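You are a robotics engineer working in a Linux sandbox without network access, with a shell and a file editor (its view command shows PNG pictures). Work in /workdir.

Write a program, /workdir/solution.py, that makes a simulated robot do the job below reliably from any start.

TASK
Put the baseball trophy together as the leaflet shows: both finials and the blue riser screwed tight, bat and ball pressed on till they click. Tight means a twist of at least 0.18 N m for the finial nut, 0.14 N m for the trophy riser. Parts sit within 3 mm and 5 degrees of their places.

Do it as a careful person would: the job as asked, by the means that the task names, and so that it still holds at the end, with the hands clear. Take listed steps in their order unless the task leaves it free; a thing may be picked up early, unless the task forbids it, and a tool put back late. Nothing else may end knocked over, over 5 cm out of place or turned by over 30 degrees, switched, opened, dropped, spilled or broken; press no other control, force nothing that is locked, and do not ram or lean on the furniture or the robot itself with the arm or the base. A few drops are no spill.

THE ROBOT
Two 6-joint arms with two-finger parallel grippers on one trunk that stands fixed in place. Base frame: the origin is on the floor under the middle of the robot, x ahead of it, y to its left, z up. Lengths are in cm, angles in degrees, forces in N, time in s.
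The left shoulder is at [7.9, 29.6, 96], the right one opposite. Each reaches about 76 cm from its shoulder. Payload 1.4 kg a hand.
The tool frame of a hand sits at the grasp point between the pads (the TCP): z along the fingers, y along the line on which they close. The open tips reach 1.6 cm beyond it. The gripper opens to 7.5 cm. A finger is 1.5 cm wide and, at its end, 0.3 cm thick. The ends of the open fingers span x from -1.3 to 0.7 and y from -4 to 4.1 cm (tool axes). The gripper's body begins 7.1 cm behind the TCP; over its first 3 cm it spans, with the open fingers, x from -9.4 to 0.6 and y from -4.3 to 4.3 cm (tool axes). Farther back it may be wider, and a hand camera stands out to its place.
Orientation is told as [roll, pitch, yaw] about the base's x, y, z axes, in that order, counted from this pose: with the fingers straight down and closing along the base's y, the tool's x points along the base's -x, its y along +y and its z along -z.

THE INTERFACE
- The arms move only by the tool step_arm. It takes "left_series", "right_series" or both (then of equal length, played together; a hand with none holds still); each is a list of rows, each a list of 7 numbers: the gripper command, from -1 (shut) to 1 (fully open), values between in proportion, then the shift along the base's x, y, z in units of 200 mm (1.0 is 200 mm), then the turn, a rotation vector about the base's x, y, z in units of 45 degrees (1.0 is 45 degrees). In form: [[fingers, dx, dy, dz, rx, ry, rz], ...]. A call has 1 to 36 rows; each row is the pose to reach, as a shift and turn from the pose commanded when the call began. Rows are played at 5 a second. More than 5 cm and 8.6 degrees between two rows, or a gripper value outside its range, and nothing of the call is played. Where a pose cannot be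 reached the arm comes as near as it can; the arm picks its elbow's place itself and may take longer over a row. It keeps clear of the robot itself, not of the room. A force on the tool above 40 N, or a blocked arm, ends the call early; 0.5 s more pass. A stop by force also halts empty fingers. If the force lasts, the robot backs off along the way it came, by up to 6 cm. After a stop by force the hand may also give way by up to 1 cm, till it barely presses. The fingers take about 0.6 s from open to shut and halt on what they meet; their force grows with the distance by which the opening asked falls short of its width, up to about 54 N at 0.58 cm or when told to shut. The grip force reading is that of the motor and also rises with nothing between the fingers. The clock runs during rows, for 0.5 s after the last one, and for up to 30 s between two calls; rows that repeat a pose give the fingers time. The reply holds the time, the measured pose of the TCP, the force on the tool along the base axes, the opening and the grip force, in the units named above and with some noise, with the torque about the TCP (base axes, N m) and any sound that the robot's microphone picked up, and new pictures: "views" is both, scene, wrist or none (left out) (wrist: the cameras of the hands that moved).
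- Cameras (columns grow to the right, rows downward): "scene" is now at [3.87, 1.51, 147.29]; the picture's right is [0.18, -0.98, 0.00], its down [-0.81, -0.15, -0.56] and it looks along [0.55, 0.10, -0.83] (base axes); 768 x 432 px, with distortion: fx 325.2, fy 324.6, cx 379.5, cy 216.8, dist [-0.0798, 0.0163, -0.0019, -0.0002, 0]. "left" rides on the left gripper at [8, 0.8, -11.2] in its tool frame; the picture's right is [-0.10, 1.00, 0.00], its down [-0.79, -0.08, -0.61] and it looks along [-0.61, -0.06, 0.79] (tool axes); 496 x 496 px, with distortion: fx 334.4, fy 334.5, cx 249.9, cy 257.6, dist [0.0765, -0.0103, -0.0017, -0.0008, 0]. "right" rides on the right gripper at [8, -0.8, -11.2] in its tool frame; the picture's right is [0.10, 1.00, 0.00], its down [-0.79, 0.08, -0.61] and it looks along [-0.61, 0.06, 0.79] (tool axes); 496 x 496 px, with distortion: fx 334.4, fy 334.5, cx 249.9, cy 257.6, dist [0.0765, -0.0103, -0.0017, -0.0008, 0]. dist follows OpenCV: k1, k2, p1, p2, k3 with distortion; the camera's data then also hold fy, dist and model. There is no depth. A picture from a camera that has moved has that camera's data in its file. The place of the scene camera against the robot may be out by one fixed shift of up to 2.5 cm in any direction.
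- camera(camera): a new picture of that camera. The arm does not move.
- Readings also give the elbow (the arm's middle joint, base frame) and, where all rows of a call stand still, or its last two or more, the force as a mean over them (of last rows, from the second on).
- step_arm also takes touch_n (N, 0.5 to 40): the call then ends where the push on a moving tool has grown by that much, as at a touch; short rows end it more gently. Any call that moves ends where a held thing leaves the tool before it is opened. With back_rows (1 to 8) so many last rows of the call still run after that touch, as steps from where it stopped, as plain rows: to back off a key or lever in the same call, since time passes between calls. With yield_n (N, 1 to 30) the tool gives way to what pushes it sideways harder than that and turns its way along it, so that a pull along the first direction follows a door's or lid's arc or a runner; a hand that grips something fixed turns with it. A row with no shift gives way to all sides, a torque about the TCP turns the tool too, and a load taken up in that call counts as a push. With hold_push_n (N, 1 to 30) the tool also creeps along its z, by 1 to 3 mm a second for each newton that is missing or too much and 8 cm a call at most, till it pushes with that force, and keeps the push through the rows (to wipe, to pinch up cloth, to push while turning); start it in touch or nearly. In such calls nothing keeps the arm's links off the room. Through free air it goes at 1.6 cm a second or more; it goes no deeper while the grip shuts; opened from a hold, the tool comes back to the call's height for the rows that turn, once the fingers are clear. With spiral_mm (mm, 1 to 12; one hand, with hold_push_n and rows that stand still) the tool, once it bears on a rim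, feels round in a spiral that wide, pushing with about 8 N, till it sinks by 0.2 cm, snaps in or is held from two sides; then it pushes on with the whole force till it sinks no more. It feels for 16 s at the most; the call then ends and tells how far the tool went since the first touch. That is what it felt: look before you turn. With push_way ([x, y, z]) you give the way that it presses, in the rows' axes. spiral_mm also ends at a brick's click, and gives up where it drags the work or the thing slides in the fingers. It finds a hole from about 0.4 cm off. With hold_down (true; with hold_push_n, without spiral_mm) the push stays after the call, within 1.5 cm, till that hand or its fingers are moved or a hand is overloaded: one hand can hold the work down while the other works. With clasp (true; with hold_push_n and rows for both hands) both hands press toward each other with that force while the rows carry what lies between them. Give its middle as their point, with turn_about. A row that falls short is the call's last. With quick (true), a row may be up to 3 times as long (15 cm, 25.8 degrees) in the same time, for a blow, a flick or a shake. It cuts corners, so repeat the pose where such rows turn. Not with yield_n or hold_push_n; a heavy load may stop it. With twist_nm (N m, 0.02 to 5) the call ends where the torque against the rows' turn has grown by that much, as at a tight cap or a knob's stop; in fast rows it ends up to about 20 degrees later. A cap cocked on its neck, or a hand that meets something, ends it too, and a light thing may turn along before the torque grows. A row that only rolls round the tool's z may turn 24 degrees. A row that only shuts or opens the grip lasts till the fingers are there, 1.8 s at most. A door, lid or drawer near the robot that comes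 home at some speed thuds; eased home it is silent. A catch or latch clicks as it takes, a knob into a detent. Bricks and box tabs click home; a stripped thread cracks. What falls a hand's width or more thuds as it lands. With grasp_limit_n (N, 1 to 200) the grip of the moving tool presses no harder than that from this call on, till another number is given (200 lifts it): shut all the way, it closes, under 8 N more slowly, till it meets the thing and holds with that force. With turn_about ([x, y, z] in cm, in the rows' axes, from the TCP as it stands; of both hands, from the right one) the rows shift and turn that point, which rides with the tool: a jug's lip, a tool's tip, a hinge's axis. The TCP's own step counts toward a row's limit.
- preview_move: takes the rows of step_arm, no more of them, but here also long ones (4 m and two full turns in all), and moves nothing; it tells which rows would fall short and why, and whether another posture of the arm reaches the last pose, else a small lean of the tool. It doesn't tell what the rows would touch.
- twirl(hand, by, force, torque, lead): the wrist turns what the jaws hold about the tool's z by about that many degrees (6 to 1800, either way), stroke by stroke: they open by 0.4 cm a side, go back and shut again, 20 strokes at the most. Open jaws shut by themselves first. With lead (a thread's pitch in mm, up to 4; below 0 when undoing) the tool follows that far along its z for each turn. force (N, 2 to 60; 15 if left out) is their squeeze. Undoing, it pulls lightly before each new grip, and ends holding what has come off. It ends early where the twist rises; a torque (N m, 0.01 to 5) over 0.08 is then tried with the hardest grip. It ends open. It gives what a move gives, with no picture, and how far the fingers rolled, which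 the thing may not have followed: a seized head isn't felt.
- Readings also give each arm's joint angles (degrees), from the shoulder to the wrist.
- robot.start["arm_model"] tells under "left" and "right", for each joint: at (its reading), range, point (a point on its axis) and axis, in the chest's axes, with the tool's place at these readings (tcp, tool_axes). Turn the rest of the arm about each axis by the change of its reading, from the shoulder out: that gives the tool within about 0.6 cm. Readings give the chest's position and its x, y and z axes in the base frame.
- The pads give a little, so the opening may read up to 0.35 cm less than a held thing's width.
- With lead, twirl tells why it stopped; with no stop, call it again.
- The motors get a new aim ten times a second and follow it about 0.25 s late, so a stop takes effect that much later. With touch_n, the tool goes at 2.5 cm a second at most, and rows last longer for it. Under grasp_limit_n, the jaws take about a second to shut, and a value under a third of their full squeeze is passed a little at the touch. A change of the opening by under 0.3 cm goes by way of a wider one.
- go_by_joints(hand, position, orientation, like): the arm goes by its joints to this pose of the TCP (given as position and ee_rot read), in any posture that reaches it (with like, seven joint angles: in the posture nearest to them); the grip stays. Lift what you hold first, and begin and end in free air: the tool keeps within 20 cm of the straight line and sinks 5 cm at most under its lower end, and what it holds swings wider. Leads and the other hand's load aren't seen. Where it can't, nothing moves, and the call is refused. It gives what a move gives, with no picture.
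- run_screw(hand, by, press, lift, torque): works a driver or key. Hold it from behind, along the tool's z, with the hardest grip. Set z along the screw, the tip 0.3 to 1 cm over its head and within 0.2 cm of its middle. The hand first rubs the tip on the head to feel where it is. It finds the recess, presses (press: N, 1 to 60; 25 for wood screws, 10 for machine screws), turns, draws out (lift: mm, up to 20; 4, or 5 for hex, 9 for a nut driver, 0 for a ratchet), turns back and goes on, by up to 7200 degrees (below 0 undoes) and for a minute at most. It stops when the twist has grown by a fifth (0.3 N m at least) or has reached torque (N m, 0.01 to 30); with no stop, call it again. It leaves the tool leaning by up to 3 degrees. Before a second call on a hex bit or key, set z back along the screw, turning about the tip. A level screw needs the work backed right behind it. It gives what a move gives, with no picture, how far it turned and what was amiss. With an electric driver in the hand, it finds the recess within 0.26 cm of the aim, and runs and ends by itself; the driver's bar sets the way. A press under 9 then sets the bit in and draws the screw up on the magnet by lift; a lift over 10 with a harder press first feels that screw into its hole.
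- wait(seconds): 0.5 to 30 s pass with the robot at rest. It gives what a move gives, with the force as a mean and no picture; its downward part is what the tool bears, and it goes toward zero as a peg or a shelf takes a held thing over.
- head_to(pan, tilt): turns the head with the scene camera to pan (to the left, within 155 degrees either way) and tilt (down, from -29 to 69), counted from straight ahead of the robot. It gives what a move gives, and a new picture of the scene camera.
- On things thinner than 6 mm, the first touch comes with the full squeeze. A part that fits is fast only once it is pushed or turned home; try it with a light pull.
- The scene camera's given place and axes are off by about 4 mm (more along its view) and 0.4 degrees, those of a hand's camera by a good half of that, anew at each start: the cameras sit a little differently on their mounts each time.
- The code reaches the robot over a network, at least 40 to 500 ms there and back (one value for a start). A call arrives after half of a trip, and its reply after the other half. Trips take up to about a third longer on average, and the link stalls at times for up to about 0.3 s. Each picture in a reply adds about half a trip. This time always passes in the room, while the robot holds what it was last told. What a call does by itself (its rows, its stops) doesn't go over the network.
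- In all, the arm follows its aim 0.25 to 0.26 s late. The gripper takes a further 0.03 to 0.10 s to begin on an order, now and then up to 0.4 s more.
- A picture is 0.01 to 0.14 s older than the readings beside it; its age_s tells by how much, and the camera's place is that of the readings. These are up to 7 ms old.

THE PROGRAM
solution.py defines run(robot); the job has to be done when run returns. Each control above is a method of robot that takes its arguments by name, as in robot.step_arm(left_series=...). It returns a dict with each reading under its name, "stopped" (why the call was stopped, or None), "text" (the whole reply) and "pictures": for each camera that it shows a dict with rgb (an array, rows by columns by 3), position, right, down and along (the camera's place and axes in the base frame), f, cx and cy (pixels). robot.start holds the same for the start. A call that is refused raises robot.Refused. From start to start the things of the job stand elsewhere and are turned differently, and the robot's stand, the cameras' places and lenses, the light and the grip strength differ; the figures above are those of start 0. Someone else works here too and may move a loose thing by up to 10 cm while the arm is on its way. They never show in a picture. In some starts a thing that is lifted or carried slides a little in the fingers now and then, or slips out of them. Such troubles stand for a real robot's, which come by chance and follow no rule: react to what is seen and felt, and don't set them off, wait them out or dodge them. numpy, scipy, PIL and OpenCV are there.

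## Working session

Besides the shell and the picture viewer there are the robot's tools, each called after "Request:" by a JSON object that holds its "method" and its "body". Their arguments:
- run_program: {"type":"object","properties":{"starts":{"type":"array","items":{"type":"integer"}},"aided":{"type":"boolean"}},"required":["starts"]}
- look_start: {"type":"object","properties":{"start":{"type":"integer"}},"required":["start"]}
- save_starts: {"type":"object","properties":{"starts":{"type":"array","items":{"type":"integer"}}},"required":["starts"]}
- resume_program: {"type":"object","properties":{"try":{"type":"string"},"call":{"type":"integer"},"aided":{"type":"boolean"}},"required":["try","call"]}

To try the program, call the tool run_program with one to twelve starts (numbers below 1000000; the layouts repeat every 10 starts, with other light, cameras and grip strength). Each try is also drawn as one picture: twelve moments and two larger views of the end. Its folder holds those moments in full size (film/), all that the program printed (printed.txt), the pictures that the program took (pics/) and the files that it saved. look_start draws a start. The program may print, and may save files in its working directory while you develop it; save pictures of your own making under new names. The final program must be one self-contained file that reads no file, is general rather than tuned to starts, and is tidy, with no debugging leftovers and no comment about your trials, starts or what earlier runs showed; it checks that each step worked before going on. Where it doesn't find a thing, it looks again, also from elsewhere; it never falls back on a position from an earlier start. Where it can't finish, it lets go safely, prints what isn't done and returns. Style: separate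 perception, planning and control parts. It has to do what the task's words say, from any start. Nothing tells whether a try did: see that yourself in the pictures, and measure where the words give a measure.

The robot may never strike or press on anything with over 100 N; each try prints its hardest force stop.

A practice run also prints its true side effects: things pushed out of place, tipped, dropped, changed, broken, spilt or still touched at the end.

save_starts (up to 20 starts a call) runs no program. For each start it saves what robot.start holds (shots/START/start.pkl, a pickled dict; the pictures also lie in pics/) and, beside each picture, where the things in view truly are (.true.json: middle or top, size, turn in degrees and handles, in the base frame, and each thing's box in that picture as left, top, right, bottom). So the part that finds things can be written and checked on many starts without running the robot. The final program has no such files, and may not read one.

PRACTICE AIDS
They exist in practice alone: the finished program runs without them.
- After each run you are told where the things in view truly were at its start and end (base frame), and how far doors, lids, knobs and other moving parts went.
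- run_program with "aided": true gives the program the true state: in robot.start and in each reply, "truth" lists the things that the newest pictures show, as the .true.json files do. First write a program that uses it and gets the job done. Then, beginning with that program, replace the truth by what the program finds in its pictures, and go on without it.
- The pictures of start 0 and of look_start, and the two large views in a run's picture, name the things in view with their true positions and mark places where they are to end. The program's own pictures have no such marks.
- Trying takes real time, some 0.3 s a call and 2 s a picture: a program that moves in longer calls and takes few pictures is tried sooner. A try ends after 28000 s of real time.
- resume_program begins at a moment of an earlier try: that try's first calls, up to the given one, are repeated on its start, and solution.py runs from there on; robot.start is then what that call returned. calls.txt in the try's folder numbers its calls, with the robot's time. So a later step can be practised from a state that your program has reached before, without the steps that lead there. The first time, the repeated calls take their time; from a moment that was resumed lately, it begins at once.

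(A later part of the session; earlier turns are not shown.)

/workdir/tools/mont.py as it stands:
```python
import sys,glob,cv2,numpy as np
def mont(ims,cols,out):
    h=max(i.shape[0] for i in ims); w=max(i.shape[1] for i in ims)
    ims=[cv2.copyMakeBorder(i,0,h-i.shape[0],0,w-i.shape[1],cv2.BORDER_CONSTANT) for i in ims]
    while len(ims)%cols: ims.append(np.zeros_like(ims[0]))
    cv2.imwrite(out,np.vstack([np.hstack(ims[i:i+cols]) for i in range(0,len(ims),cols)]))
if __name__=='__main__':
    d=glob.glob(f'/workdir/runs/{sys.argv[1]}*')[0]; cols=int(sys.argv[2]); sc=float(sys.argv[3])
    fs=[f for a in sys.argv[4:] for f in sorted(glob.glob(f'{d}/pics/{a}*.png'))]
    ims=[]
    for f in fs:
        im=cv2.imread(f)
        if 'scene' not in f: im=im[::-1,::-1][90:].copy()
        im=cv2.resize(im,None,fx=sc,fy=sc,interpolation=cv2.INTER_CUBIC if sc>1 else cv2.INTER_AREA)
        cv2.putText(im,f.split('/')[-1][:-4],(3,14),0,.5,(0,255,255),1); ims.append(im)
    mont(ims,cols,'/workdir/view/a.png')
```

```bash
cd /workdir; cat src/f_hand.py
```

```text
class Hand:
    """The skills of one hand. Each raises Trouble where it doesn't work out."""

    STROKE = 222.0
    STROKE_FORCE = {"finial": 13, "riser": 10}
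    NUT_OPENING = {"finial": 4.65, "riser": 5.1}

    def __init__(self, arm, world, planner):
        self.arm, self.side, self.world, self.planner = arm, arm.side, world, planner
        self.hold, self.grip, self.view = None, None, None
        self.calibrated = False

    # ---- moving and looking

    def points(self):
        points = hand_points(max(self.arm.opening, self.arm.width()))
        return points if self.hold is None else np.vstack([points, Body(self.hold.part.kind, self.grip).corners()[::3]])

    def check_hold(self):
        if self.hold is not None and self.arm.width() < min(0.25, self.hold.grip.width / 2):
            kind, self.hold = self.hold.part.kind, None
            raise Trouble(f"the {kind} slipped out of the fingers")

    def travel(self, goal):
        for _ in range(3):
            played = self.arm.follow(self.planner.route(self.side, self.arm.tool(), goal, self.points()))
            if not played:
                self.arm.follow([], touching=True, still=2)
            self.check_hold()
            if played or np.linalg.norm(difference(goal, self.arm.tool())[:3]) < 2:
                return
        raise Trouble(f"the {self.side} arm was held up on its way")

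    def rise(self, height):
        goal = self.planner.over(self.side, self.arm.tool(), height)
        self.arm.follow(self.arm.line(goal, 1.2))
        self.check_hold()

    def park(self):
        sign = SIDES[self.side]
        goal = pose([22, 52 * sign, 99], hand_rotation(50 * sign, 10))
        if np.linalg.norm(difference(goal, self.arm.tool())[:3]) > 5:
            self.travel(goal)

    def sight(self):
        """Looks at the trophy and at what the hand holds. Returns the tool's pose in the base's frame."""
        self.view = self.arm.look()
        self.check_hold()
        if self.hold is None:
            return self.world.sight(self.view, calibrated=self.calibrated)
        self.grip = self.world.measure_grip(self.view, self.hold.part, self.grip)
        return self.world.sight(self.view, self.hold.part, self.grip)

    def face(self, target, turned, **options):
        """Takes the open hand to where its camera sees a point. Tells whether there is such a place."""
        tool = self.planner.viewpoint(self.side, target, turned, **options)
        if tool is not None:
            self.arm.opening = FULL_OPENING
            self.travel(tool)
        return tool is not None

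    def calibrate(self, turns=(0, 35, -35)):
        """Learns how the hand and the base truly stand, by looking at the trophy from several sides."""
        looks = 0
        for turned in turns:
            if self.face(self.world.trophy()[0].position + UP * 6, turned):
                self.sight()
                looks += 1
        self.calibrated = self.calibrated or looks > 0

    def look_round(self, target, wanted):
        if self.face(target, 0, distances=(40, 34)):
            self.world.take_in(self.arm.look(), wanted)

    def gap_under(self, step):
        """How high the part that was mounted last stands over its seat; None if no look shows it there."""
        for turned in (None, 30, -30):
            if turned is None or self.face(apply(self.world.calibration.base(), step.seat), turned):
                with contextlib.suppress(Trouble):
                    self.sight()
                    gap = self.world.gap_under(self.view, self.world.mounted[-1][0], step.seat)
                    if gap is not None:
                        return gap
        return None

    # ---- taking and leaving

    def _aim(self, hold):
        """The pose of the grasp, by a new look at the part."""
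        if hold.part in self.world.trophy():
            within_base = inverse(self.world.base.pose) @ hold.part.pose @ hold.relative
            return self.arm.tool() @ inverse(self.sight()) @ within_base
        self.world.locate(self.arm.look(), hold.part)
        return hold.part.pose @ hold.relative

    def take(self, hold):
        arm, part, grip = self.arm, hold.part, hold.grip
        with self.planner.trying(part.pose @ hold.relative):
            arm.opening = grip.spread
            self.travel(hover_pose(part.pose @ hold.relative, hold.rise))
            goal = self._aim(hold)
            if np.linalg.norm(difference(hover_pose(goal, hold.rise), arm.tool())[:2]) > 0.8:
                arm.follow(arm.line(hover_pose(goal, hold.rise)))
            arm.approach(shifted(goal, UP * 1.3))
            try:
                goal = self._aim(hold)
                arm.settle(goal, 0.17 if grip.width < 1 else 0.3)
                arm.set_fingers(0, grasp_limit_n=grip.force, still=3)
                if abs(arm.width() - grip.width) > max(0.3, 0.12 * grip.width):
                    raise Trouble(f"the fingers shut to {arm.width()} cm instead of holding the {part.kind}")
            except Trouble:
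                self.let_go(grip.spread, hold.rise)
                raise
        self.grip = inverse(arm.tool()) @ goal @ inverse(hold.relative)
        self.grip[1, 3] *= not part.upright() or grip.width == SLAB_END_GRIP.width

    def pick(self, hold):
        self.take(hold)
        self.hold = hold
        self.world.loose.remove(hold.part)
        self.rise(2.5)

    def let_go(self, opening, rise, push=0.0):
        self.hold = None
        self.arm.relax(push)
        self.arm.set_fingers(opening)
        self.rise(rise)

    def _review_grip(self):
        with contextlib.suppress(Trouble):
            self.grip = self.world.measure_grip(self.arm.look(), self.hold.part, self.grip)
        self.check_hold()

    def put_down(self, spots):
        hold, part = self.hold, self.hold.part
        self._review_grip()
        where = self.planner.landing(hold, self.grip, spots)[1]
        if where is None and part.kind in LYING:
            where = self.planner.landing(hold, self.grip, spots, upright=False)[1]
        if where is None:
            raise Trouble(f"there is no place for the {part.kind}")
        self.travel(shifted(where, UP * 3) @ inverse(self.grip))
        self._review_grip()
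        goal = shifted(where, -UP * 0.4) @ inverse(self.grip)
        self.arm.approach(goal, 2.0, touching=True)
        if self.arm.tool()[2, 3] > goal[2, 3] + 0.45:
            self.arm.follow(self.arm.line(shifted(self.arm.tool(), -UP * 0.6), 0.3), touching=True)
        part.pose = where
        self.let_go(hold.grip.width + 1.8, hold.rise)
        self.world.loose.append(part)

    def slide(self, plan):
        """Drags the base by its peg, or the slab by its end."""
        arm, body = self.arm, plan.hold.part
        self.take(plan.hold)
        began = arm.tool()
        goal = shifted(began, plan.shift + UP * 0.2)
        path = arm.line(goal, 0.8)
        drag = unit(plan.shift) * (6.0 if body is self.world.base else 1.0)
        arm.follow(path, push=[drag * min(1, (k + 1) / 3) for k in range(len(path))], touching=True)
        for _ in range(3):
            short = difference(goal, arm.tool())[:3] @ unit(plan.shift)
            if short < 0.5 or arm.link.reply["stopped"] or arm.width() < 0.25:
                break
            arm.urge((path[-1] - arm.joints()) * min(1, 2 / short))
        body.pose = shifted(body.pose, difference(arm.tool(), began)[:3] * [1, 1, 0])
        if body is self.world.base:
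            self.world.calibration.loosen_base(1.5, 6, body.pose)
        self.let_go(plan.hold.grip.spread, plan.hold.rise + 1)

    # ---- mounting

    def _miss(self, seen, seat):
        """How far the held part's hole is from its seat (of two, the farther sideways and the higher), and its tilt."""
        now = seen @ self.grip
        holes = [[ROD_X, 0, 0], [-ROD_X, 0, 0]] if self.hold.part.kind == "slab" else [[0, 0, 0]]
        off = apply(now, holes) - apply(seat, holes)
        return np.linalg.norm(off[:, :2], axis=1).max(), off[:, 2].max(), angle_between(now[:3, 2], UP)

    def _goal(self, seen, seat, height):
        """The pose of the tool, as the arm reckons, that puts the held part so high over its seat."""
        return self.arm.tool() @ inverse(seen) @ shifted(seat, UP * height) @ inverse(self.grip)

    def _line_up(self, seen, seat, pin):
        """Brings the held part right over its peg or rod. Returns the last sight of the tool."""
        for look in range(7):
            aside, height, tilt = self._miss(seen, seat)
            if aside < 0.08 + 0.02 * look and pin + 0.1 < height < pin + 1.2 and tilt < 1.3 + 0.3 * look:
                break
            self.arm.approach(self._goal(seen, seat, pin + (0.6 if height < pin + 1.9 and aside < 0.6 else 1.3)))
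            seen = self.sight()
        return seen

    def _enter(self, seat, pin):
        """Lowers the held part on its pin, and tries beside that place while it only comes to rest on top."""
        misses, seen = [], self.sight()
        for _ in range(8):
            aim = shifted(seat, likeliest_aim(misses))
            seen = self._line_up(seen, aim, pin)
            self.arm.follow(self.arm.line(self._goal(seen, aim, pin - 0.9), 0.3), touching=True, still=2)
            seen = self.sight()
            aside, height, _ = self._miss(seen, seat)
            if height < pin - 0.3 and aside < 0.4:
                return seen
            if height > pin - 0.3:
                misses.append((seen @ self.grip - seat)[:2, 3])
            self.rise(1.5)
            seen = self.sight()
        raise Trouble(f"the {self.hold.part.kind} did not go on")

    def _lower(self, seen, seat):
        """Lets a part down the rods that it has entered."""
        for _ in range(4):
            height = self._miss(seen, seat)[1]
            if height < 0.25:
                return
            self.arm.follow(self.arm.line(self._goal(seen, seat, 3 if height > 5 else -0.4), 0.6), touching=True)
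            seen = self.sight()

    def _press(self):
        """Presses the held part on its peg, harder and harder till it clicks."""
        arm, q, force = self.arm, self.arm.joints(), 3
        while force < 30 and not arm.link.clicked:
            arm.follow([q] * 2, push=[-UP * (force + 2), -UP * (force + 4)], touching=True, still=2)
            force += 4
            if arm.link.reply["stopped"]:
                break

    def mount(self, step):
        """Puts the held part on its peg, rod or stud and lets it go. If it slips out, it may have dropped on by itself."""
        hold, world = self.hold, self.world
        self.grip = world.measure_grip(self.arm.look(), hold.part, self.grip)
        seat = self.planner.seat_pose(hold, self.grip, step)[1]
        if seat is None:
            raise Trouble(f"the {step.kind} can't be brought to its seat as it is held")
        world.calibration.loosen_base(0.2, 0.7)
        self.arm.link.clicked = False
        with self.planner.trying(world.calibration.base() @ seat @ inverse(self.grip)):
            self.travel(world.calibration.base() @ shifted(seat, UP * (step.pin + 2.6)) @ inverse(self.grip))
            try:
                seen = self._enter(seat, step.pin)
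                if step.kind in PRESSED:
                    self._press()
                elif not step.twist:
                    self._lower(seen, seat)
            except Trouble as trouble:
                if self.hold is not None:
                    height = (inverse(world.calibration.base()) @ self.arm.tool() @ self.grip)[2, 3] - seat[2, 3]
                    self.rise(max(step.pin + 2 - height, 1.5))
                    raise
                print(trouble)
        world.mounted.append((hold.part, seat))
        self.let_go(hold.grip.width + 1.6, hold.rise, push=2.0 if step.kind in PRESSED else 0.0)

    def press_again(self):
        """Takes hold of the part that stands on its peg and presses it home."""
        holds = self.planner.holds(self.side, self.world.trophy()[-1])
        if not holds:
            raise Trouble("the part on the peg can't be taken hold of")
        self.take(holds[0])
        self._press()
        self.let_go(holds[0].grip.width + 1.6, holds[0].rise, push=2.0)

    # ---- screwing

    def _upright(self, foot, yaw):
        """The upright hand round a nut that stands on foot."""
        return pinch_pose(foot, foot[2] + 0.55, self.arm.kinematics.bearing(foot) + yaw, 0)

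    def _circle(self, foot, start, angles, sink=0.0):
        poses = [flat_pose(foot - UP * sink * (k + 1) / len(angles), angle) @ pose(-foot) @ start for k, angle in enumerate(angles)]
        path = [self.arm.kinematics.joints(p) for p in poses]
        if any(q is None for q in path):
            raise Trouble("the nut is out of reach")
        return path

    def _turn_open_hand(self, foot, yaw, last=()):
        goal = self._upright(foot, yaw)
        now = wrapped(heading(self.arm.tool()[:, 1]) - 90 - self.arm.kinematics.bearing(foot))
        first = last[0] if last else 0
        angles = first + (now - yaw - first) * np.linspace(1, 0, 3 + int(abs(now - yaw) / 20))[1:] ** 1.3
        self.arm.follow(self._circle(foot, goal, [*angles, *last]), quick=True)

    def _find_nut(self, step):
        """Where the fingers should go for the nut, as the arm reckons, and how high it stands over its seat."""
        seat = apply(self.arm.tool() @ inverse(self.sight()), step.seat)
        gap = self.world.gap_under(self.view, self.world.mounted[-1][0], step.seat)
        gap = self.world.mounted[-1][1][2, 3] - step.seat[2] if gap is None else float(np.clip(gap, 0, step.pin))
        self.world.note_gap(step.seat, gap)
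        return seat + UP * 0.4 * gap, gap

    def _grip_nut(self, step, force):
        for still in (0, 2):
            self.arm.set_fingers(0, grasp_limit_n=force, still=still)
            if abs(self.arm.width() - GRIPS[step.kind].width) < 0.45:
                return
        raise Trouble(f"the fingers missed the {step.kind}")

    def _twist(self):
        return self.arm.reading("moment")[2]

    def _tighten(self, step, foot):
        """Turns the nut slowly in a hard grip. Tells whether it bore the twist that makes it tight, with some to spare."""
        arm, idle, twists = self.arm, [], [0.0, 0.0]
        self._turn_open_hand(foot, 20, last=(14, 14, 12, 10, 8, 6))
        for change in np.diff(self._circle(foot, arm.tool(), [0, -2, -4, -6]), axis=0):
            arm.urge(change)
            idle.append(self._twist())
        self._grip_nut(step, 45)
        for change in np.diff(self._circle(foot, arm.tool(), np.arange(0, -45, -2)), axis=0):
            arm.urge(change)
            twists.append(self._twist() - np.mean(idle))
            if np.median(twists[-3:]) > step.twist + 0.1:
                break
        arm.relax()
        arm.set_fingers(self.NUT_OPENING[step.kind])
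        return np.median(twists[-3:]) > step.twist + 0.1

    def _stroke(self, step, foot, push):
        """Turns the nut in a light grip, which slips before it can strain the thread. Tells whether it went hard."""
        self._turn_open_hand(foot, self.STROKE / 2)
        goal = self._upright(foot, self.STROKE / 2)
        if abs(difference(goal, self.arm.tool())[2]) > 0.4:
            self.arm.approach(goal, 0.8)
        self._grip_nut(step, self.STROKE_FORCE[step.kind])
        share = np.linspace(0, 1, 16)[1:]
        path = self._circle(foot, self.arm.tool(), -self.STROKE * share, PITCH * self.STROKE / 360)
        self.arm.follow(path, push=-UP * push * np.sin(np.pi * share)[:, None], touching=True, twist_nm=0.15, quick=True)
        hard = bool(self.arm.link.reply["stopped"])
        self.arm.set_fingers(self.NUT_OPENING[step.kind], still=0)
        return hard

    def screw(self, step):
        """Runs a nut down stroke by stroke and tightens it, till it has borne its twist in two grips in a row."""
        arm = self.arm
        arm.opening = self.NUT_OPENING[step.kind]
        self.world.note_gap(step.seat, THREAD_LENGTH)
        self.travel(shifted(self._upright(apply(self.world.calibration.base(), step.seat), 70), UP * 4.8))
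        foot, gap = self._find_nut(step)
        try:
            arm.approach(shifted(self._upright(foot, 70), UP * 1.5))
            foot, gap = self._find_nut(step)
            arm.approach(self._upright(foot, 70))
            for stroke in range(24):
                hard = self._stroke(step, foot, 3.0 if gap > THREAD_LENGTH - 0.15 else 0.0)
                if hard or stroke % 4 == 3:
                    foot, gap = self._find_nut(step)
                if (hard or stroke > 11 and stroke % 2) and gap < 0.3 and any(
                        self._tighten(step, foot) for _ in range(1 + hard)) and self._tighten(step, foot):
                    self.world.note_gap(step.seat, 0.0)
                    return
        finally:
            self.let_go(self.NUT_OPENING[step.kind], 4.8)
        raise Trouble(f"the {step.kind} does not come tight")
```

```bash
cd /workdir; cat tools/trace.py; ls runs | tail -14; ls runs/024*|head -20; cat tools/t17.py; cat tools/t16.py
```

```text
# ---- test harness: watchdog and trace
import os, pickle, sys, threading, time, traceback
np.set_printoptions(precision=2, suppress=True, linewidth=220)
_LIMIT, _MOST_TROUBLES = 3000, 8
_T0 = time.time()
_timer = threading.Timer(_LIMIT + 400, lambda: os._exit(3)); _timer.daemon = True; _timer.start()
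_S = dict(calls=0, truth={}, job=None, troubles=0, fit=None, pic=None)
_LOG, _CALLS = [], []
_KIND = {'trophy base': 'base', 'trophy column': 'column', 'marble slab': 'slab', 'little bat': 'bat', 'finial nut': 'finial', 'trophy riser': 'riser', 'trophy ball': 'ball'}
_F = open('trace.txt', 'w')
class _Stop(BaseException): pass
def _t(*a):
    job = _S['job']
    print(f"{_S['calls']:4d} {job.link.reply['clock'] if job else 0:6.1f}", *a, file=_F, flush=True)
_call = Link.call
def _traced_call(self, control, **k):
    if time.time() - _T0 > _LIMIT: raise _Stop('time')
    r = _call(self, control, **k); _S['calls'] += 1
    new = control == 'head_to' or k.get('views', 'none') != 'none'
    if new:
        _S['pic'] = _S['calls']; _S['truth'] = [t for t in r.get('truth') or [] if t['name'] in _KIND]
    side = 'left' if 'left_series' in k else 'right'
    _CALLS.append((_S['calls'], control, {a: b for a, b in k.items()}, {a: b for a, b in r.items() if a not in ('pictures', 'arm_model')}))
    if r['stopped'] or 'heard' in r['text'] or 'out of reach' in r['text']:
        _t('   !', r['stopped'] or '', ' '.join(l for l in r['text'].splitlines() if 'heard' in l or 'out of reach' in l)[:200], 'F', r[side + '_force'], 'M', r[side + '_moment'])
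    return r
Link.call = _traced_call
def _true(kind, near):
    c = [t for t in _S['truth'] if _KIND[t['name']] == kind]
    return min(c, key=lambda t: np.linalg.norm(np.array(t['centre']) - near)) if c else None
def _err(b):
    t = _true(b.kind, b.middle())
    return '?' if t is None else f"{np.array(t['centre'][:2]) - b.middle()[:2]}" + (f" tilt {t['tilt']}" if t.get('tilt', 0) > 3 else '')
_fit = fit
def fit(views, bodies, unknowns, *a, **k):
    s = _fit(views, bodies, unknowns, *a, **k); _S.setdefault('sup', []).append(round(mean_support(s), 2)); return s
def _wrap(cls, name, after=None, before=None):
    f = getattr(cls, name)
    def g(s, *a, **k):
        if before: _t(before(s, *a))
        if cls is World: _S['sup'] = []
        t0 = time.process_time(); r = None
        try: r = f(s, *a, **k)
        except Trouble as e:
            if cls is World: _t(f'   {name} FAILED', _S['sup'])
            raise
        finally:
            if cls is World and a and isinstance(a[0], View):
                held = [x for x in a[1:2] if isinstance(x, Body)]
                if name == 'measure_grip' and r is not None: a[1].pose = a[0].tool() @ r
                _LOG.append(dict(pic=_S['pic'], what=name, side=a[0].source[0], pose=a[0].pose.copy(), mount=a[0].mount, opening=a[0].opening, truth=_S['truth'], part=[(b.kind, b.pose.copy()) for b in held],
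                                 trophy=[(b.kind, b.pose.copy()) for b in ([s.base] + [m[0] for m in s.mounted] if s.base else [])], loose=[(b.kind, b.pose.copy()) for b in s.loose], state=s.calibration.state.copy()))
        if after:
            try: _t(after(s, r, *a), *([f'[{time.process_time() - t0:.1f}s]'] if time.process_time() - t0 > 2 else []))
            except Exception as e: _t('trace error', name, repr(e))
        return r
    setattr(cls, name, g)
def _g(grip): return f'{grip[:3, 3]} axis {grip[:3, 2]}'
_wrap(World, 'take_in', lambda s, r, v, w: f"  stock table {s.table():.2f} base {s.base.position[:2]} {heading(s.base.pose[:, 0]):.0f} e{_err(s.trophy()[0])} {_S['sup']} " + ' '.join(f"{b.kind[:3]}{'' if b.upright() else 'LYING'}{b.position[:2].round()}e{_err(b)}" for b in s.loose) + (' MISSING' if len(s.loose) < len(w) else ''))
_wrap(World, 'measure_grip', lambda s, r, v, p, g: f"   grip {_g(r)} moved {difference(r, g)[:3]} {angle_between(r[:3, 2], g[:3, 2]):.1f} {_S['sup']}")
_wrap(World, 'sight', lambda s, r, v, *a: f"   sight {_S['sup']} base e{_err(s.trophy()[0])} table {s.table():.2f} off {s.calibration.offsets(v.source[0])}")
_wrap(World, 'locate', lambda s, r, v, p: f"   locate {p.kind} {p.position} e{_err(p)} {_S['sup']}")
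_wrap(World, 'gap_under', lambda s, r, v, p, seat: f"   gap {r if r is None else round(r, 2)} {_S['sup']} true {(_true(p.kind, p.middle()) or {}).get('foot_top_z', [99])[0] - 74 - seat[2]:.1f} tilt {(_true(p.kind, p.middle()) or {}).get('tilt')}")
_wrap(Planner, 'station', lambda s, r: f'station {r}')
_wrap(Hand, 'take', lambda s, r, h: f"  taken width {s.arm.width()} grip {_g(s.grip)}", lambda s, h: f"TAKE {s.side} {h.part.kind} {h.part.position[:2]} lean {h.lean} ease {h.ease:.1f} spread {h.grip.spread}")
_wrap(Hand, 'put_down', lambda s, r, p: f"  put {s.world.loose[-1].position}", lambda s, p: 'PUT DOWN')
_wrap(Hand, 'slide', lambda s, r, p: f"  slid to {p.hold.part.position}", lambda s, p: f'SLIDE {p.hold.part.kind} by {p.shift}')
_wrap(Hand, 'mount', None, lambda s, st: f'MOUNT {st.kind}')
_wrap(Hand, 'screw', None, lambda s, st: f'SCREW {st.kind}')
_wrap(Hand, 'calibrate', None, lambda s, *a: f'CALIBRATE {s.side}')
def _true_miss(s, seat):
    b = _true('base', np.zeros(3)); p = _true(s.hold.part.kind, s.arm.tool()[:3, 3])
    if b is None or p is None: return ''
    yaw = heading(s.world.base.pose[:, 0]); yaw += wrapped(b['yaw'] - yaw, 180)
    return f"true {(np.array(p['centre']) - [*b['centre'][:2], 74]) @ turn(UP * yaw) - seat[:3, 3] - UP * Body(s.hold.part.kind, pose()).middle()[2]} tilt {p.get('tilt')}"
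_wrap(Hand, '_miss', lambda s, r, seen, seat: f"  miss {(seen @ s.grip)[:3, 3] - seat[:3, 3]} {r[2]:.1f} {_true_miss(s, seat)}")
_wrap(Hand, '_press', lambda s, r, *a: f"  pressed {s.arm.link.clicked} F {s.arm.reading('force')}")
_wrap(Hand, '_enter', lambda s, r, *a: '  entered')
_wrap(Hand, '_line_up', lambda s, r, *a: '  lined up')
_wrap(Hand, 'press_again', None, lambda s: 'PRESS AGAIN')
_wrap(Hand, '_grip_nut', lambda s, r, st, f: f"   nut {f} width {s.arm.width()} at {apply(s.arm.tool(), PAD)} M {s.arm.reading('moment')}")
_wrap(Hand, '_find_nut', lambda s, r, st: f"  seat {r[0]}")
_wrap(Hand, '_tighten', lambda s, r, *a: f"  tighten {r} {np.array([c[3][s.side + '_moment'][2] for c in _CALLS[_S['mark']:]])}", lambda s, *a: _S.update(mark=len(_CALLS)) or '  tighten')
_wrap(Arm, 'settle', lambda s, r, goal, *a: f'   settled {difference(s.tool(), goal)}')
_act = Job.act
def _traced_act(self):
    try: _act(self)
    except Trouble as e:
        _t('TROUBLE', e); _S['troubles'] += 1
        if _S['troubles'] >= _MOST_TROUBLES: raise _Stop('troubles')
        raise
    except Exception:
        _t(traceback.format_exc()); raise
Job.act = _traced_act
_HOOKS = []
def run(robot):
    job = _S['job'] = Job(robot)
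    for h in _HOOKS: h(job)
    try: job.run()
    except _Stop as e: print('harness stop:', e)
    finally:
        _t('END done', job.done, f'real {time.time() - _T0:.0f} cpu {time.process_time():.0f}')
        pickle.dump(dict(log=_LOG, calls=_CALLS), open('log.pkl', 'wb'))
023_start36
023_start37
023_start38
023_start39
024_start40
024_start41
024_start42
024_start43
024_start44
024_start45
024_start46
024_start47
024_start48
024_start49
runs/024_start40:
calls.txt
film
film.png
log.pkl
pics
printed.txt
solution.py
trace.txt

runs/024_start41:
calls.txt
film
film.png
log.pkl
pics
printed.txt
solution.py
trace.txt

exec(open('/workdir/tools/refit.py').read().split("if 'refit.py'")[0])
ims=[]
for a in sys.argv[2:]:
    s,n=a.split(':'); d,L=logof(sys.argv[1],s); e=[e for e in L['log'] if e['pic']==int(n) and e['what']=='take_in'][0]; v=view_of(d,e); w=world_of(e); S=Survey(v,w.table()); known=w.trophy()+[b for b in w.loose if b.kind=='slab']
    for ly in ((),list(LYING)):
        print(a,[(b.kind[:3]+'L'*(not b.upright()),b.position[:2].round().tolist(),round(q,2)) for q,b in S.small_parts(known,ly) if q>.25])
    ims.append(np.vstack([v.rgb[...,::-1].astype(np.uint8),(255*np.dstack([S.colours[BLUE]+.3*S.foreign,S.colours[GOLD],S.colours[RED]])).clip(0,255).astype(np.uint8)]))
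mont(ims,2,'/workdir/view/a.png')
exec(open('/workdir/tools/refit.py').read().split("if 'refit.py'")[0])
kinds=sys.argv[1].split(','); ims=[]; rng=np.random.default_rng(0)
for run,ss in (('024',range(40,50)),):
  for s in ss:
    d,L=logof(run,s); LL=L['log']
    for i,e in enumerate(LL):
        if e['what']!='locate' or e['part'][0][0] not in kinds: continue
        kind=e['part'][0][0]
        prev=[p for k,p in LL[i-1]['loose'] if k==kind]
        if not prev: continue
        p0=min(prev,key=lambda p:np.linalg.norm(p[:3,3]-e['part'][0][1][:3,3]))
        v=view_of(d,e); w=world_of(e); w.loose=[b for b in w.loose if np.linalg.norm(b.position-e['part'][0][1][:3,3])>.1]; res=[]
        for k in range(3):
            b=Body(kind,p0.copy() if k==0 else nudged(p0,np.r_[rng.normal(0,.8,2),0,0,0,rng.normal(0,2)])); _SUP.clear(); t=time.process_time()
            try: w.locate(v,b); res.append((b.position.copy(),max(_SUP),len(_SUP)))
            except Trouble: res.append((b.position*np.nan,max(_SUP),len(_SUP)))
            if k==0: b0=b
        dev=[np.linalg.norm(r[0]-res[0][0]) for r in res[1:]]; old=np.linalg.norm(res[0][0]-e['part'][0][1][:3,3])
        if not(max(dev)<.15 and old<.15 and res[0][1]>.6):
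            print(kind,s,e['pic'],'sup',np.array([r[1] for r in res]),[r[2] for r in res],'dev',np.array(dev),'vs old',round(old,2),f'{time.process_time()-t:.1f}s')
            im=overlay(v,[b0],.7)[60:]; cv2.putText(im,f"{s}:{e['pic']}",(3,14),0,.5,(0,255,255),1); ims.append(im)
mont(ims[:25],5,'/workdir/view/a.png')
```

```bash
cd /workdir; cat tools/prof.py; cat tools/refit.py; cat tools/ov.py; cat tools/dev.py
```

```text
"""prof.py RUNS kind -> bundle adjustment of a lathe profile on views where the part stands upright at a known place"""
exec(open('/workdir/tools/refit.py').read().split("if 'refit.py'")[0])
runs,kind=sys.argv[1].split(','),sys.argv[2]; L0=SHAPES[kind][0]; H=Body(kind,pose()).corners()[:,2].max()
data=[]
for run in runs:
  for dd in sorted(glob.glob(f'/workdir/runs/{run}_start*')):
    s=dd.split('start')[-1]; d,L=logof(run,s); n=0; m=0
    for e in L['log']:
        B=e['trophy'][0][1] if e['trophy'] else None
        if e['what']=='locate' and e['part'][0][0]==kind and e['part'][0][1][2,2]>.99 and m<3:
            t=[t for t in e['truth'] if KIND[t['name']]==kind and np.linalg.norm(np.array(t['centre'][:2])-e['part'][0][1][:2,3])<2 and t['tilt']<1]
            if t: m+=1; P=e['part'][0][1].copy(); P[2,3]=B[2,3]; data.append((view_of(d,e),P,[1,1,.25,.4,.4,.01],[]))
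        if e['what']=='sight' and n<8 and e['truth']:
            tb=[t for t in e['truth'] if t['name']=='trophy base']
            for k,p in e['trophy'][1:]+e['part']:
                t=[t for t in e['truth'] if KIND[t['name']]==kind==k and np.linalg.norm(np.array(t['centre'][:2])-p[:2,3])<2 and t['tilt']<.5]
                if not t or not tb: continue
                v=view_of(d,e); w=world_of(e)
                if np.linalg.norm(v.pose[:3,3]-p[:3,3])>24: continue
                loc=apply(inverse(B),p[:3,3]); x=ROD_X*np.round(loc[0]/ROD_X)
                P=B@pose([x,0,t[0]['centre'][2]-74-H/2])
                w.mounted=[(b,inverse(B)@P if b.kind==kind and np.linalg.norm(b.position-p[:3,3])<1 else st) for b,st in w.mounted]
                try: w.sight(v)
                except Trouble: continue
                n+=1; data.append((v,P,[.05,.05,.06,.3,.3,.01],[b for b in w.trophy() if np.linalg.norm(b.position-P[:3,3])>.5]))
print(len(data),'views',sum(len(x[3])>0 for x in data),'on the trophy')
r,z=L0.r.copy(),L0.z.copy(); creases=tuple(map(int,sys.argv[3].split(','))) if len(sys.argv)>3 else L0.creases
for it in range(5):
    SHAPES[kind][0]=Lathe(list(zip(r,z,L0.material)),faceted=L0.faceted,creases=creases); n=len(r); A=np.zeros((2*n,2*n)); g=np.zeros(2*n); sups=[]; offs=[]
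    for v,P,sp,others in data:
        b=Body(kind,P.copy()); u=Unknown([b],sp); sup=fit([v],[b],[u],(5,3,2,2),others)[v,b]
        if sup[0]<.5 or sup[1]<30: continue
        sups.append(sup[0]); offs.append(np.r_[(b.position-P[:3,3])@unit(P[:3,3]-v.pose[:3,3]),np.degrees(b.axis@unit((P[:3,3]-v.pose[:3,3])*[1,1,0]))])
        S=seen_edges(v,b,[b,*hand_hulls(v.tool(),v.opening),*others],2.0); S=chosen(S,S['material']!=STEEL); o,su=edge_candidates(v,S,2.5); k=np.argmax(su*np.exp(-.5*o**2),1); res=o[np.arange(len(k)),k]; w=su[np.arange(len(k)),k]*np.exp(-.5*res**2)*.5
        pull=np.stack([((v.project(S['point']+.01*a)-S['pixel'])*S['normal']).sum(1) for a in np.eye(3)],1)*100
        loc=apply(inverse(b.pose),S['point']); rz=np.c_[np.hypot(loc[:,0],loc[:,1]),loc[:,2]]; out=unit(loc*[1,1,0])@b.pose[:3,:3].T
        a0=np.c_[r,z][:-1]; dv=np.diff(np.c_[r,z],axis=0); t=np.clip(((rz[:,None]-a0)*dv).sum(2)/(dv**2).sum(1),0,1); seg=np.linalg.norm(rz[:,None]-a0-t[...,None]*dv,axis=2).argmin(1); t=t[np.arange(len(seg)),seg]
        W=np.zeros((len(seg),n)); W[np.arange(len(seg)),seg]=1-t; W[np.arange(len(seg)),seg+1]+=t
        Jp=np.c_[W*(pull*out).sum(1)[:,None],W*(pull@b.axis)[:,None]]; Jq=np.c_[pull,np.radians(np.cross(S['point']-b.position,pull))]
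        Hq=Jq.T@(Jq*w[:,None])+u.stiffness; gq=Jq.T@(w*res)-u.stiffness@difference(u.frame,u.begin); C=Jp.T@(Jq*w[:,None]); Hi=np.linalg.inv(Hq)
        A+=Jp.T@(Jp*w[:,None])-C@Hi@C.T; g+=Jp.T@(w*res)-C@Hi@gq
    prior=np.full(2*n,1/.04**2); prior[[0,n-1,n,n+1]]=1e9
    dx=np.linalg.solve(A+np.diag(prior),g-prior*np.r_[r-L0.r,z-L0.z]); r+=dx[:n]; z+=dx[n:]; z[-1]=z[-2]
    print(it,len(sups),'sup %.3f'%np.mean(sups),'ray,tilt',np.mean(offs,0))
print(', '.join(f'({a:.3f}, {b:.3f})' for a,b in zip(L0.r[1:-1],L0.z[1:-1]))); print(', '.join(f'({a:.3f}, {b:.3f})' for a,b in zip(r[1:-1],z[1:-1])))
"""refit.py RUNS kinds -> bias table of the present code on logged views"""
exec(open('/workdir/tools/bias.py').read().split("import os\nif")[0].replace("def cases","import os\ndef cases"))
_V={}; _SUP=[]; _fit=fit
def fit(*a,**k):
    s=_fit(*a,**k); _SUP.append(mean_support(s)); return s
def world_of(e):
    c=Calibration(74.); c.state=e['state'].copy(); w=World(c); B=e['trophy'][0][1]
    c.state[c.BASE]=*B[:2,3],heading(B[:,0]); c.state[c.TABLE]=B[2,3]
    w.base=Body('base',B); w.mounted=[(Body(k,p),inverse(B)@p) for k,p in e['trophy'][1:]]; w.loose=[Body(k,p) for k,p in e['loose']]
    c.learn=lambda *a:None
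    return w
def table(runs,kinds,most=4,quiet=False,skip=()):
    R={}
    for run,s,d,e,k,true,tilt in cases(runs):
        if k not in kinds or (k,s) in skip: continue
        key=(k,s,len(e['trophy']))
        if len(R.get(key,[]))>=most: continue
        if (d,e['pic']) not in _V: _V[d,e['pic']]=view_of(d,e)
        v=_V[d,e['pic']]; v.pose=e['pose'].copy(); w=world_of(e); part=Body(k,e['part'][0][1]); g0=inverse(v.tool())@part.pose
        LL=_C[d]['log']; i=[id(x) for x in LL].index(id(e)); c0=Calibration(74.); c0.state=LL[i-1]['state']; r=[c[3] for c in _C[d]['calls'] if c[0]==e['pic']][0]; sd=e['side']
        q=KINEMATICS[sd].joints(pose(r[sd+'_position'],Rotation.from_euler('xyz',r[sd+'_ee_rot'],degrees=True).as_matrix()@FINGERS_DOWN))
        v.pose=w.base.pose@inverse(c0.base())@KINEMATICS[sd].forward(q+c0.offsets(sd))@e['mount']; p0=v.pose.copy(); _SUP.clear()
        try:
            g=w.measure_grip(v,part,g0); _SUP.clear(); seen=w.sight(v,part,g)
        except Trouble as t: print(key,t); continue
        P=w.base.pose@seen@g
        ray=unit((P[:3,3]-v.pose[:3,3])*[1,1,0])
        R.setdefault(key,[]).append(np.r_[split(e,k,v.pose,P,true),tilt,angle_between(P[:3,2],UP),np.degrees(P[:3,2]@ray),abs(ray@w.base.pose[:3,0]),max(_SUP),len(_SUP),np.linalg.norm(difference(v.pose,p0)[3:5])])
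    if not quiet:
        print('fwd side z ray perp truetilt meastilt tiltfwd along sup n dtilt')
        for key in sorted(R): a=np.array(R[key]); print(key,len(a),np.median(a,0),'sd',a.std(0)[:3])
    for k in kinds:
        a=np.vstack([R[key] for key in R if key[0]==k]); print(k,'mean',a.mean(0),'sd',a.std(0)[:5])
    return R
if 'refit.py' in sys.argv[0]: table(sys.argv[1].split(','),sys.argv[2].split(','),int(sys.argv[3]) if len(sys.argv)>3 else 4)
"""ov.py RUN cols scale start:pic ... -> overlays of the logged fits"""
exec(open('/workdir/tools/dev.py').read())
_C={}
def logof(run,start):
    d=glob.glob(f'/workdir/runs/{run}_start{start}')[0]
    if d not in _C: _C[d]=pickle.load(open(d+'/log.pkl','rb'))
    return d,_C[d]
def view_of(d,e):
    order=[c[0] for c in _C[d]['calls'] if c[1]=='head_to' or c[2].get('views','none')!='none']
    f=sorted(f for f in glob.glob(d+'/pics/*.png') if '/000_' not in f)[order.index(e['pic'])]
    assert e['side'] in f
    p=json.load(open(f[:-4]+'.json')); p['rgb']=cv2.imread(f)[...,::-1].copy()
    v=View(p)
    if e['mount'] is not None:
        v=View(p,v.pose@inverse(e['mount']),e['opening'])
    v.pose=e['pose'].copy(); v.source=(e['side'],None,None)
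    return v
if __name__=='__main__' and 'ov.py' in sys.argv[0]:
    run,cols,sc=sys.argv[1],int(sys.argv[2]),float(sys.argv[3]); ims=[]
    for a in sys.argv[4:]:
        raw=a.endswith('r'); s,n=a.rstrip('r').split(':'); d,L=logof(run,s)
        E=[e for e in L['log'] if e['pic']==int(n)]; e=E[-1]
        if e['what']=='gap_under': e=E[-2]
        v=view_of(d,e)
        B=[Body(k,p) for k,p in e['trophy']+e['part']+(e['loose'] if e['what']=='take_in' else [])]
        im=overlay(v,[] if raw else B,sc)
        if e['mount'] is not None: im=im[int(60*sc):]
        cv2.putText(im,a,(3,14),0,.5,(0,255,255),1); ims.append(im)
    mont(ims,cols,'/workdir/view/a.png')
import glob,json,sys,pickle,time
sys.path.insert(0,'/workdir/tools')
from mont import mont
for _f in sorted(glob.glob('/workdir/src/[a-g]_*.py')): exec(compile(open(_f).read(),_f,'exec'))
np.set_printoptions(precision=2,suppress=True,linewidth=200)
MOUNT={s:pose([8,.8*g,-11.2],Rotation.from_matrix(np.array([[-.097*g,.995,0],[-.787,-.077*g,-.612],[-.609,-.06*g,.791]]).T).as_matrix()) for s,g in SIDES.items()}
KIND={'trophy base':'base','trophy column':'column','marble slab':'slab','little bat':'bat','finial nut':'finial','trophy riser':'riser','trophy ball':'ball'}
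def load(path,opening=7.5):
    p=json.load(open(path[:-4]+'.json')); p['rgb']=cv2.imread(path)[...,::-1].copy()
    if 'scene' in path: return View(p)
    v=View(p); return View(p,v.pose@inverse(MOUNT['left' if 'left' in path.split('/')[-1] else 'right']),opening)
def pic(run,name,opening=7.5): return load(glob.glob(f'/workdir/runs/{run}*/pics/{name}*.png')[0],opening)
def true_bodies(start):
    seen={}
    for s in (start%10,start%10+10):
        for c in ['scene','left','right']:
            for th in json.load(open(f'/workdir/shots/{s}/pics/000_{c}.true.json'))['things']:
                if th['name'] in KIND: seen[(th['name'],tuple(th['centre']))]=th
    return [Body(KIND[t['name']],flat_pose([*t['centre'][:2],74],t['yaw'])) for k,t in sorted(seen.items())]
def overlay(view,bodies,sc=2,box=None,gamma=.7,screens=(),dots=True):
    im=(255*(view.rgb[...,::-1]/255)**gamma).astype(np.uint8)
    hulls=hand_hulls(view.tool(),view.opening) if view.mount is not None else []
    S=[seen_edges(view,b,[*bodies,*hulls,*screens]) for b in bodies]
    if box=='auto':
        P=np.vstack([s['pixel'] for s in S]); lo=np.maximum(P.min(0)-8,0).astype(int); hi=(P.max(0)+8).astype(int); box=(*lo,*(hi-lo))
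    x0,y0,w,h=box or (0,0,*view.size)
    im=cv2.resize(im[y0:y0+h,x0:x0+w],None,fx=sc,fy=sc,interpolation=cv2.INTER_CUBIC)
    for s in S:
        for p,o in zip(s['pixel'],s['outline']):
            q=((p-[x0,y0]+.5)*sc-.5).round().astype(int)
            if sc>=2: cv2.circle(im,tuple(q),1,(0,255,0) if o else (255,255,0),-1)
            elif 0<=q[1]<im.shape[0] and 0<=q[0]<im.shape[1]: im[q[1],q[0]]=(0,255,0)
    return im if view.mount is None else im[::-1,::-1].copy()
def aim(view,bodies,reach=50,others=(),**kw):
    best=None; p0=view.pose.copy()
    mid=np.mean([b.position for b in bodies],0)+UP*2
    for s in outline_shifts(view,bodies,[*bodies,*others],reach):
        view.pose=p0.copy()
        u=Unknown([view],[1.5,1.5,1.5,4,4,4],origin=view.tool()[:3,3])
        px=view.project(mid); r=view.rays([px,px+s])
        view.pose=pose(p0[:3,3],turn_between(r[1],r[0])@p0[:3,:3]); u.frame=view.pose@inverse(p0)@u.frame
        sup=fit([view],bodies,[u],screens=others,**kw)
        sc=sum(a*b for a,b in sup.values())/max(1,sum(b for a,b in sup.values()))
        if best is None or sc>best[0]: best=(sc,view.pose.copy(),s)
    view.pose=best[1]
    return best[0],difference(view.tool(),p0@inverse(view.mount)),best[2]
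```

```bash
cd /workdir; timeout 500 python3 tools/prof.py 024 ball 2>&1 | tail; grep -h "gap" runs/024_start4[037]/trace.txt | tail -50 | cut -c1-120
```

```text
17 views 3 on the trophy
0 17 sup 0.732 ray,tilt [-0.01 -0.23]
1 17 sup 0.815 ray,tilt [ 0.04 -0.25]
2 17 sup 0.840 ray,tilt [ 0.07 -0.13]
3 17 sup 0.838 ray,tilt [ 0.07 -0.09]
4 17 sup 0.833 ray,tilt [ 0.08 -0.06]
(1.390, 0.000), (1.390, 1.400), (1.411, 1.458), (1.697, 1.703), (1.942, 1.989), (2.138, 2.310), (2.283, 2.658), (2.370, 3.025), (2.400, 3.400), (2.370, 3.775), (2.283, 4.142), (2.138, 4.490), (1.942, 4.811), (1.697, 5.097), (1.411, 5.342), (1.090, 5.538), (0.742, 5.683), (0.375, 5.770)
(1.361, 0.000), (1.404, 1.400), (1.411, 1.458), (1.712, 1.686), (1.947, 1.985), (2.220, 2.268), (2.347, 2.640), (2.434, 3.013), (2.458, 3.399), (2.418, 3.783), (2.310, 4.164), (2.156, 4.498), (1.944, 4.807), (1.691, 5.100), (1.401, 5.338), (1.085, 5.528), (0.739, 5.674), (0.375, 5.770)
 130  342.1    gap 0.03 [0.84, 0.84] true 0.0 tilt 0
 173  449.1    gap 0.05 [0.76, 0.76] true 0.0 tilt 0
 216  560.5    gap 0.0 [0.93, 0.38] true 0.0 tilt 0
 240  617.0    gap 0.63 [0.81, 0.81] true 0.6 tilt 0
 242  626.2    gap 0.74 [0.29, 0.58] true 0.6 tilt 0
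 244  632.1    gap 0.69 [0.65, 0.65] true 0.6 tilt 0
 262  689.3    gap 0.35 [0.7, 0.7] true 0.3 tilt 0
 279  744.8    gap 0.09 [0.71, 0.7] true 0.1 tilt 0
 292  787.4    gap 0.11 [0.71, 0.71] true -0.0 tilt 0
 319  831.0    gap -0.14 [0.6, 0.6] true -0.0 tilt 0
 343  892.3    gap 0.61 [0.8, 0.8] true 0.6 tilt 0
 345  902.6    gap 0.59 [0.63, 0.64] true 0.6 tilt 0
 347  909.9    gap 0.58 [0.64, 0.64] true 0.6 tilt 0
 365  970.2    gap 0.43 [0.69, 0.69] true 0.3 tilt 0
 382 1027.0    gap 0.19 [0.67, 0.69] true 0.1 tilt 0
 391 1055.8    gap -0.02 [0.72, 0.73] true -0.0 tilt 0
 419 1102.6    gap 0.08 [0.63, 0.63] true -0.0 tilt 0
 441 1158.3    gap 0.29 [0.95, 0.95] true 0.3 tilt 0
 443 1169.1    gap 0.37 [0.9, 0.9] true 0.3 tilt 0
 445 1177.0    gap 0.33 [0.92, 0.92] true 0.3 tilt 0
 463 1231.8    gap 0.24 [0.96, 0.96] true 0.1 tilt 0
 468 1247.1    gap 0.11 [0.96, 0.96] true -0.0 tilt 0
 493 1290.0    gap -0.01 [0.91, 0.91] true -0.0 tilt 0
 517 1347.4    gap 0.31 [0.88, 0.88] true 0.0 tilt 0
 102  278.9    gap 0.03 [0.83, 0.83] true 0.0 tilt 0
 128  342.0    gap -0.0 [0.84, 0.84] true 0.0 tilt 0
 154  410.0    gap 0.01 [0.85, 0.84] true 0.0 tilt 0
 183  483.5    gap -0.01 [0.89, 0.89] true 0.0 tilt 0
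 209  550.5    gap 0.62 [0.84, 0.84] true 0.6 tilt 0
 211  559.0    gap 0.68 [0.7, 0.68] true 0.6 tilt 0
 213  565.5    gap 0.66 [0.65, 0.67] true 0.6 tilt 0
 231  623.7    gap 0.47 [0.26, 0.68] true 0.3 tilt 0
 244  666.8    gap 0.32 [0.69, 0.69] true 0.2 tilt 0
 249  686.0    gap 0.22 [0.74, 0.74] true 0.1 tilt 0
 262  726.8    gap 0.13 [0.75, 0.75] true -0.0 tilt 0
 296  783.2    gap -0.01 [0.71, 0.7] true -0.0 tilt 0
 342  904.4    gap 0.65 [0.75, 0.75] true 0.6 tilt 0
 344  912.8    gap 0.54 [0.6, 0.59] true 0.6 tilt 0
 346  920.1    gap 0.55 [0.66, 0.65] true 0.6 tilt 0
 364  978.2    gap 0.49 [0.73, 0.73] true 0.3 tilt 0
 381 1038.3    gap 0.35 [0.67, 0.67] true 0.1 tilt 0
 390 1069.4    gap 0.06 [0.72, 0.71] true -0.0 tilt 0
 418 1116.7    gap 0.04 [0.7, 0.71] true -0.0 tilt 0
 440 1172.3    gap 0.31 [0.92, 0.92] true 0.3 tilt 0
 442 1181.2    gap 0.43 [0.93, 0.93] true 0.3 tilt 0
 444 1185.5    gap 0.35 [0.91, 0.91] true 0.3 tilt 0
 462 1241.7    gap 0.23 [0.9, 0.9] true 0.1 tilt 0
 471 1269.3    gap 0.17 [0.91, 0.91] true -0.0 tilt 0
 498 1317.9    gap -0.01 [0.89, 0.87] true -0.0 tilt 0
 544 1444.6    gap 0.3 [0.85, 0.85] true 0.0 tilt 0
```

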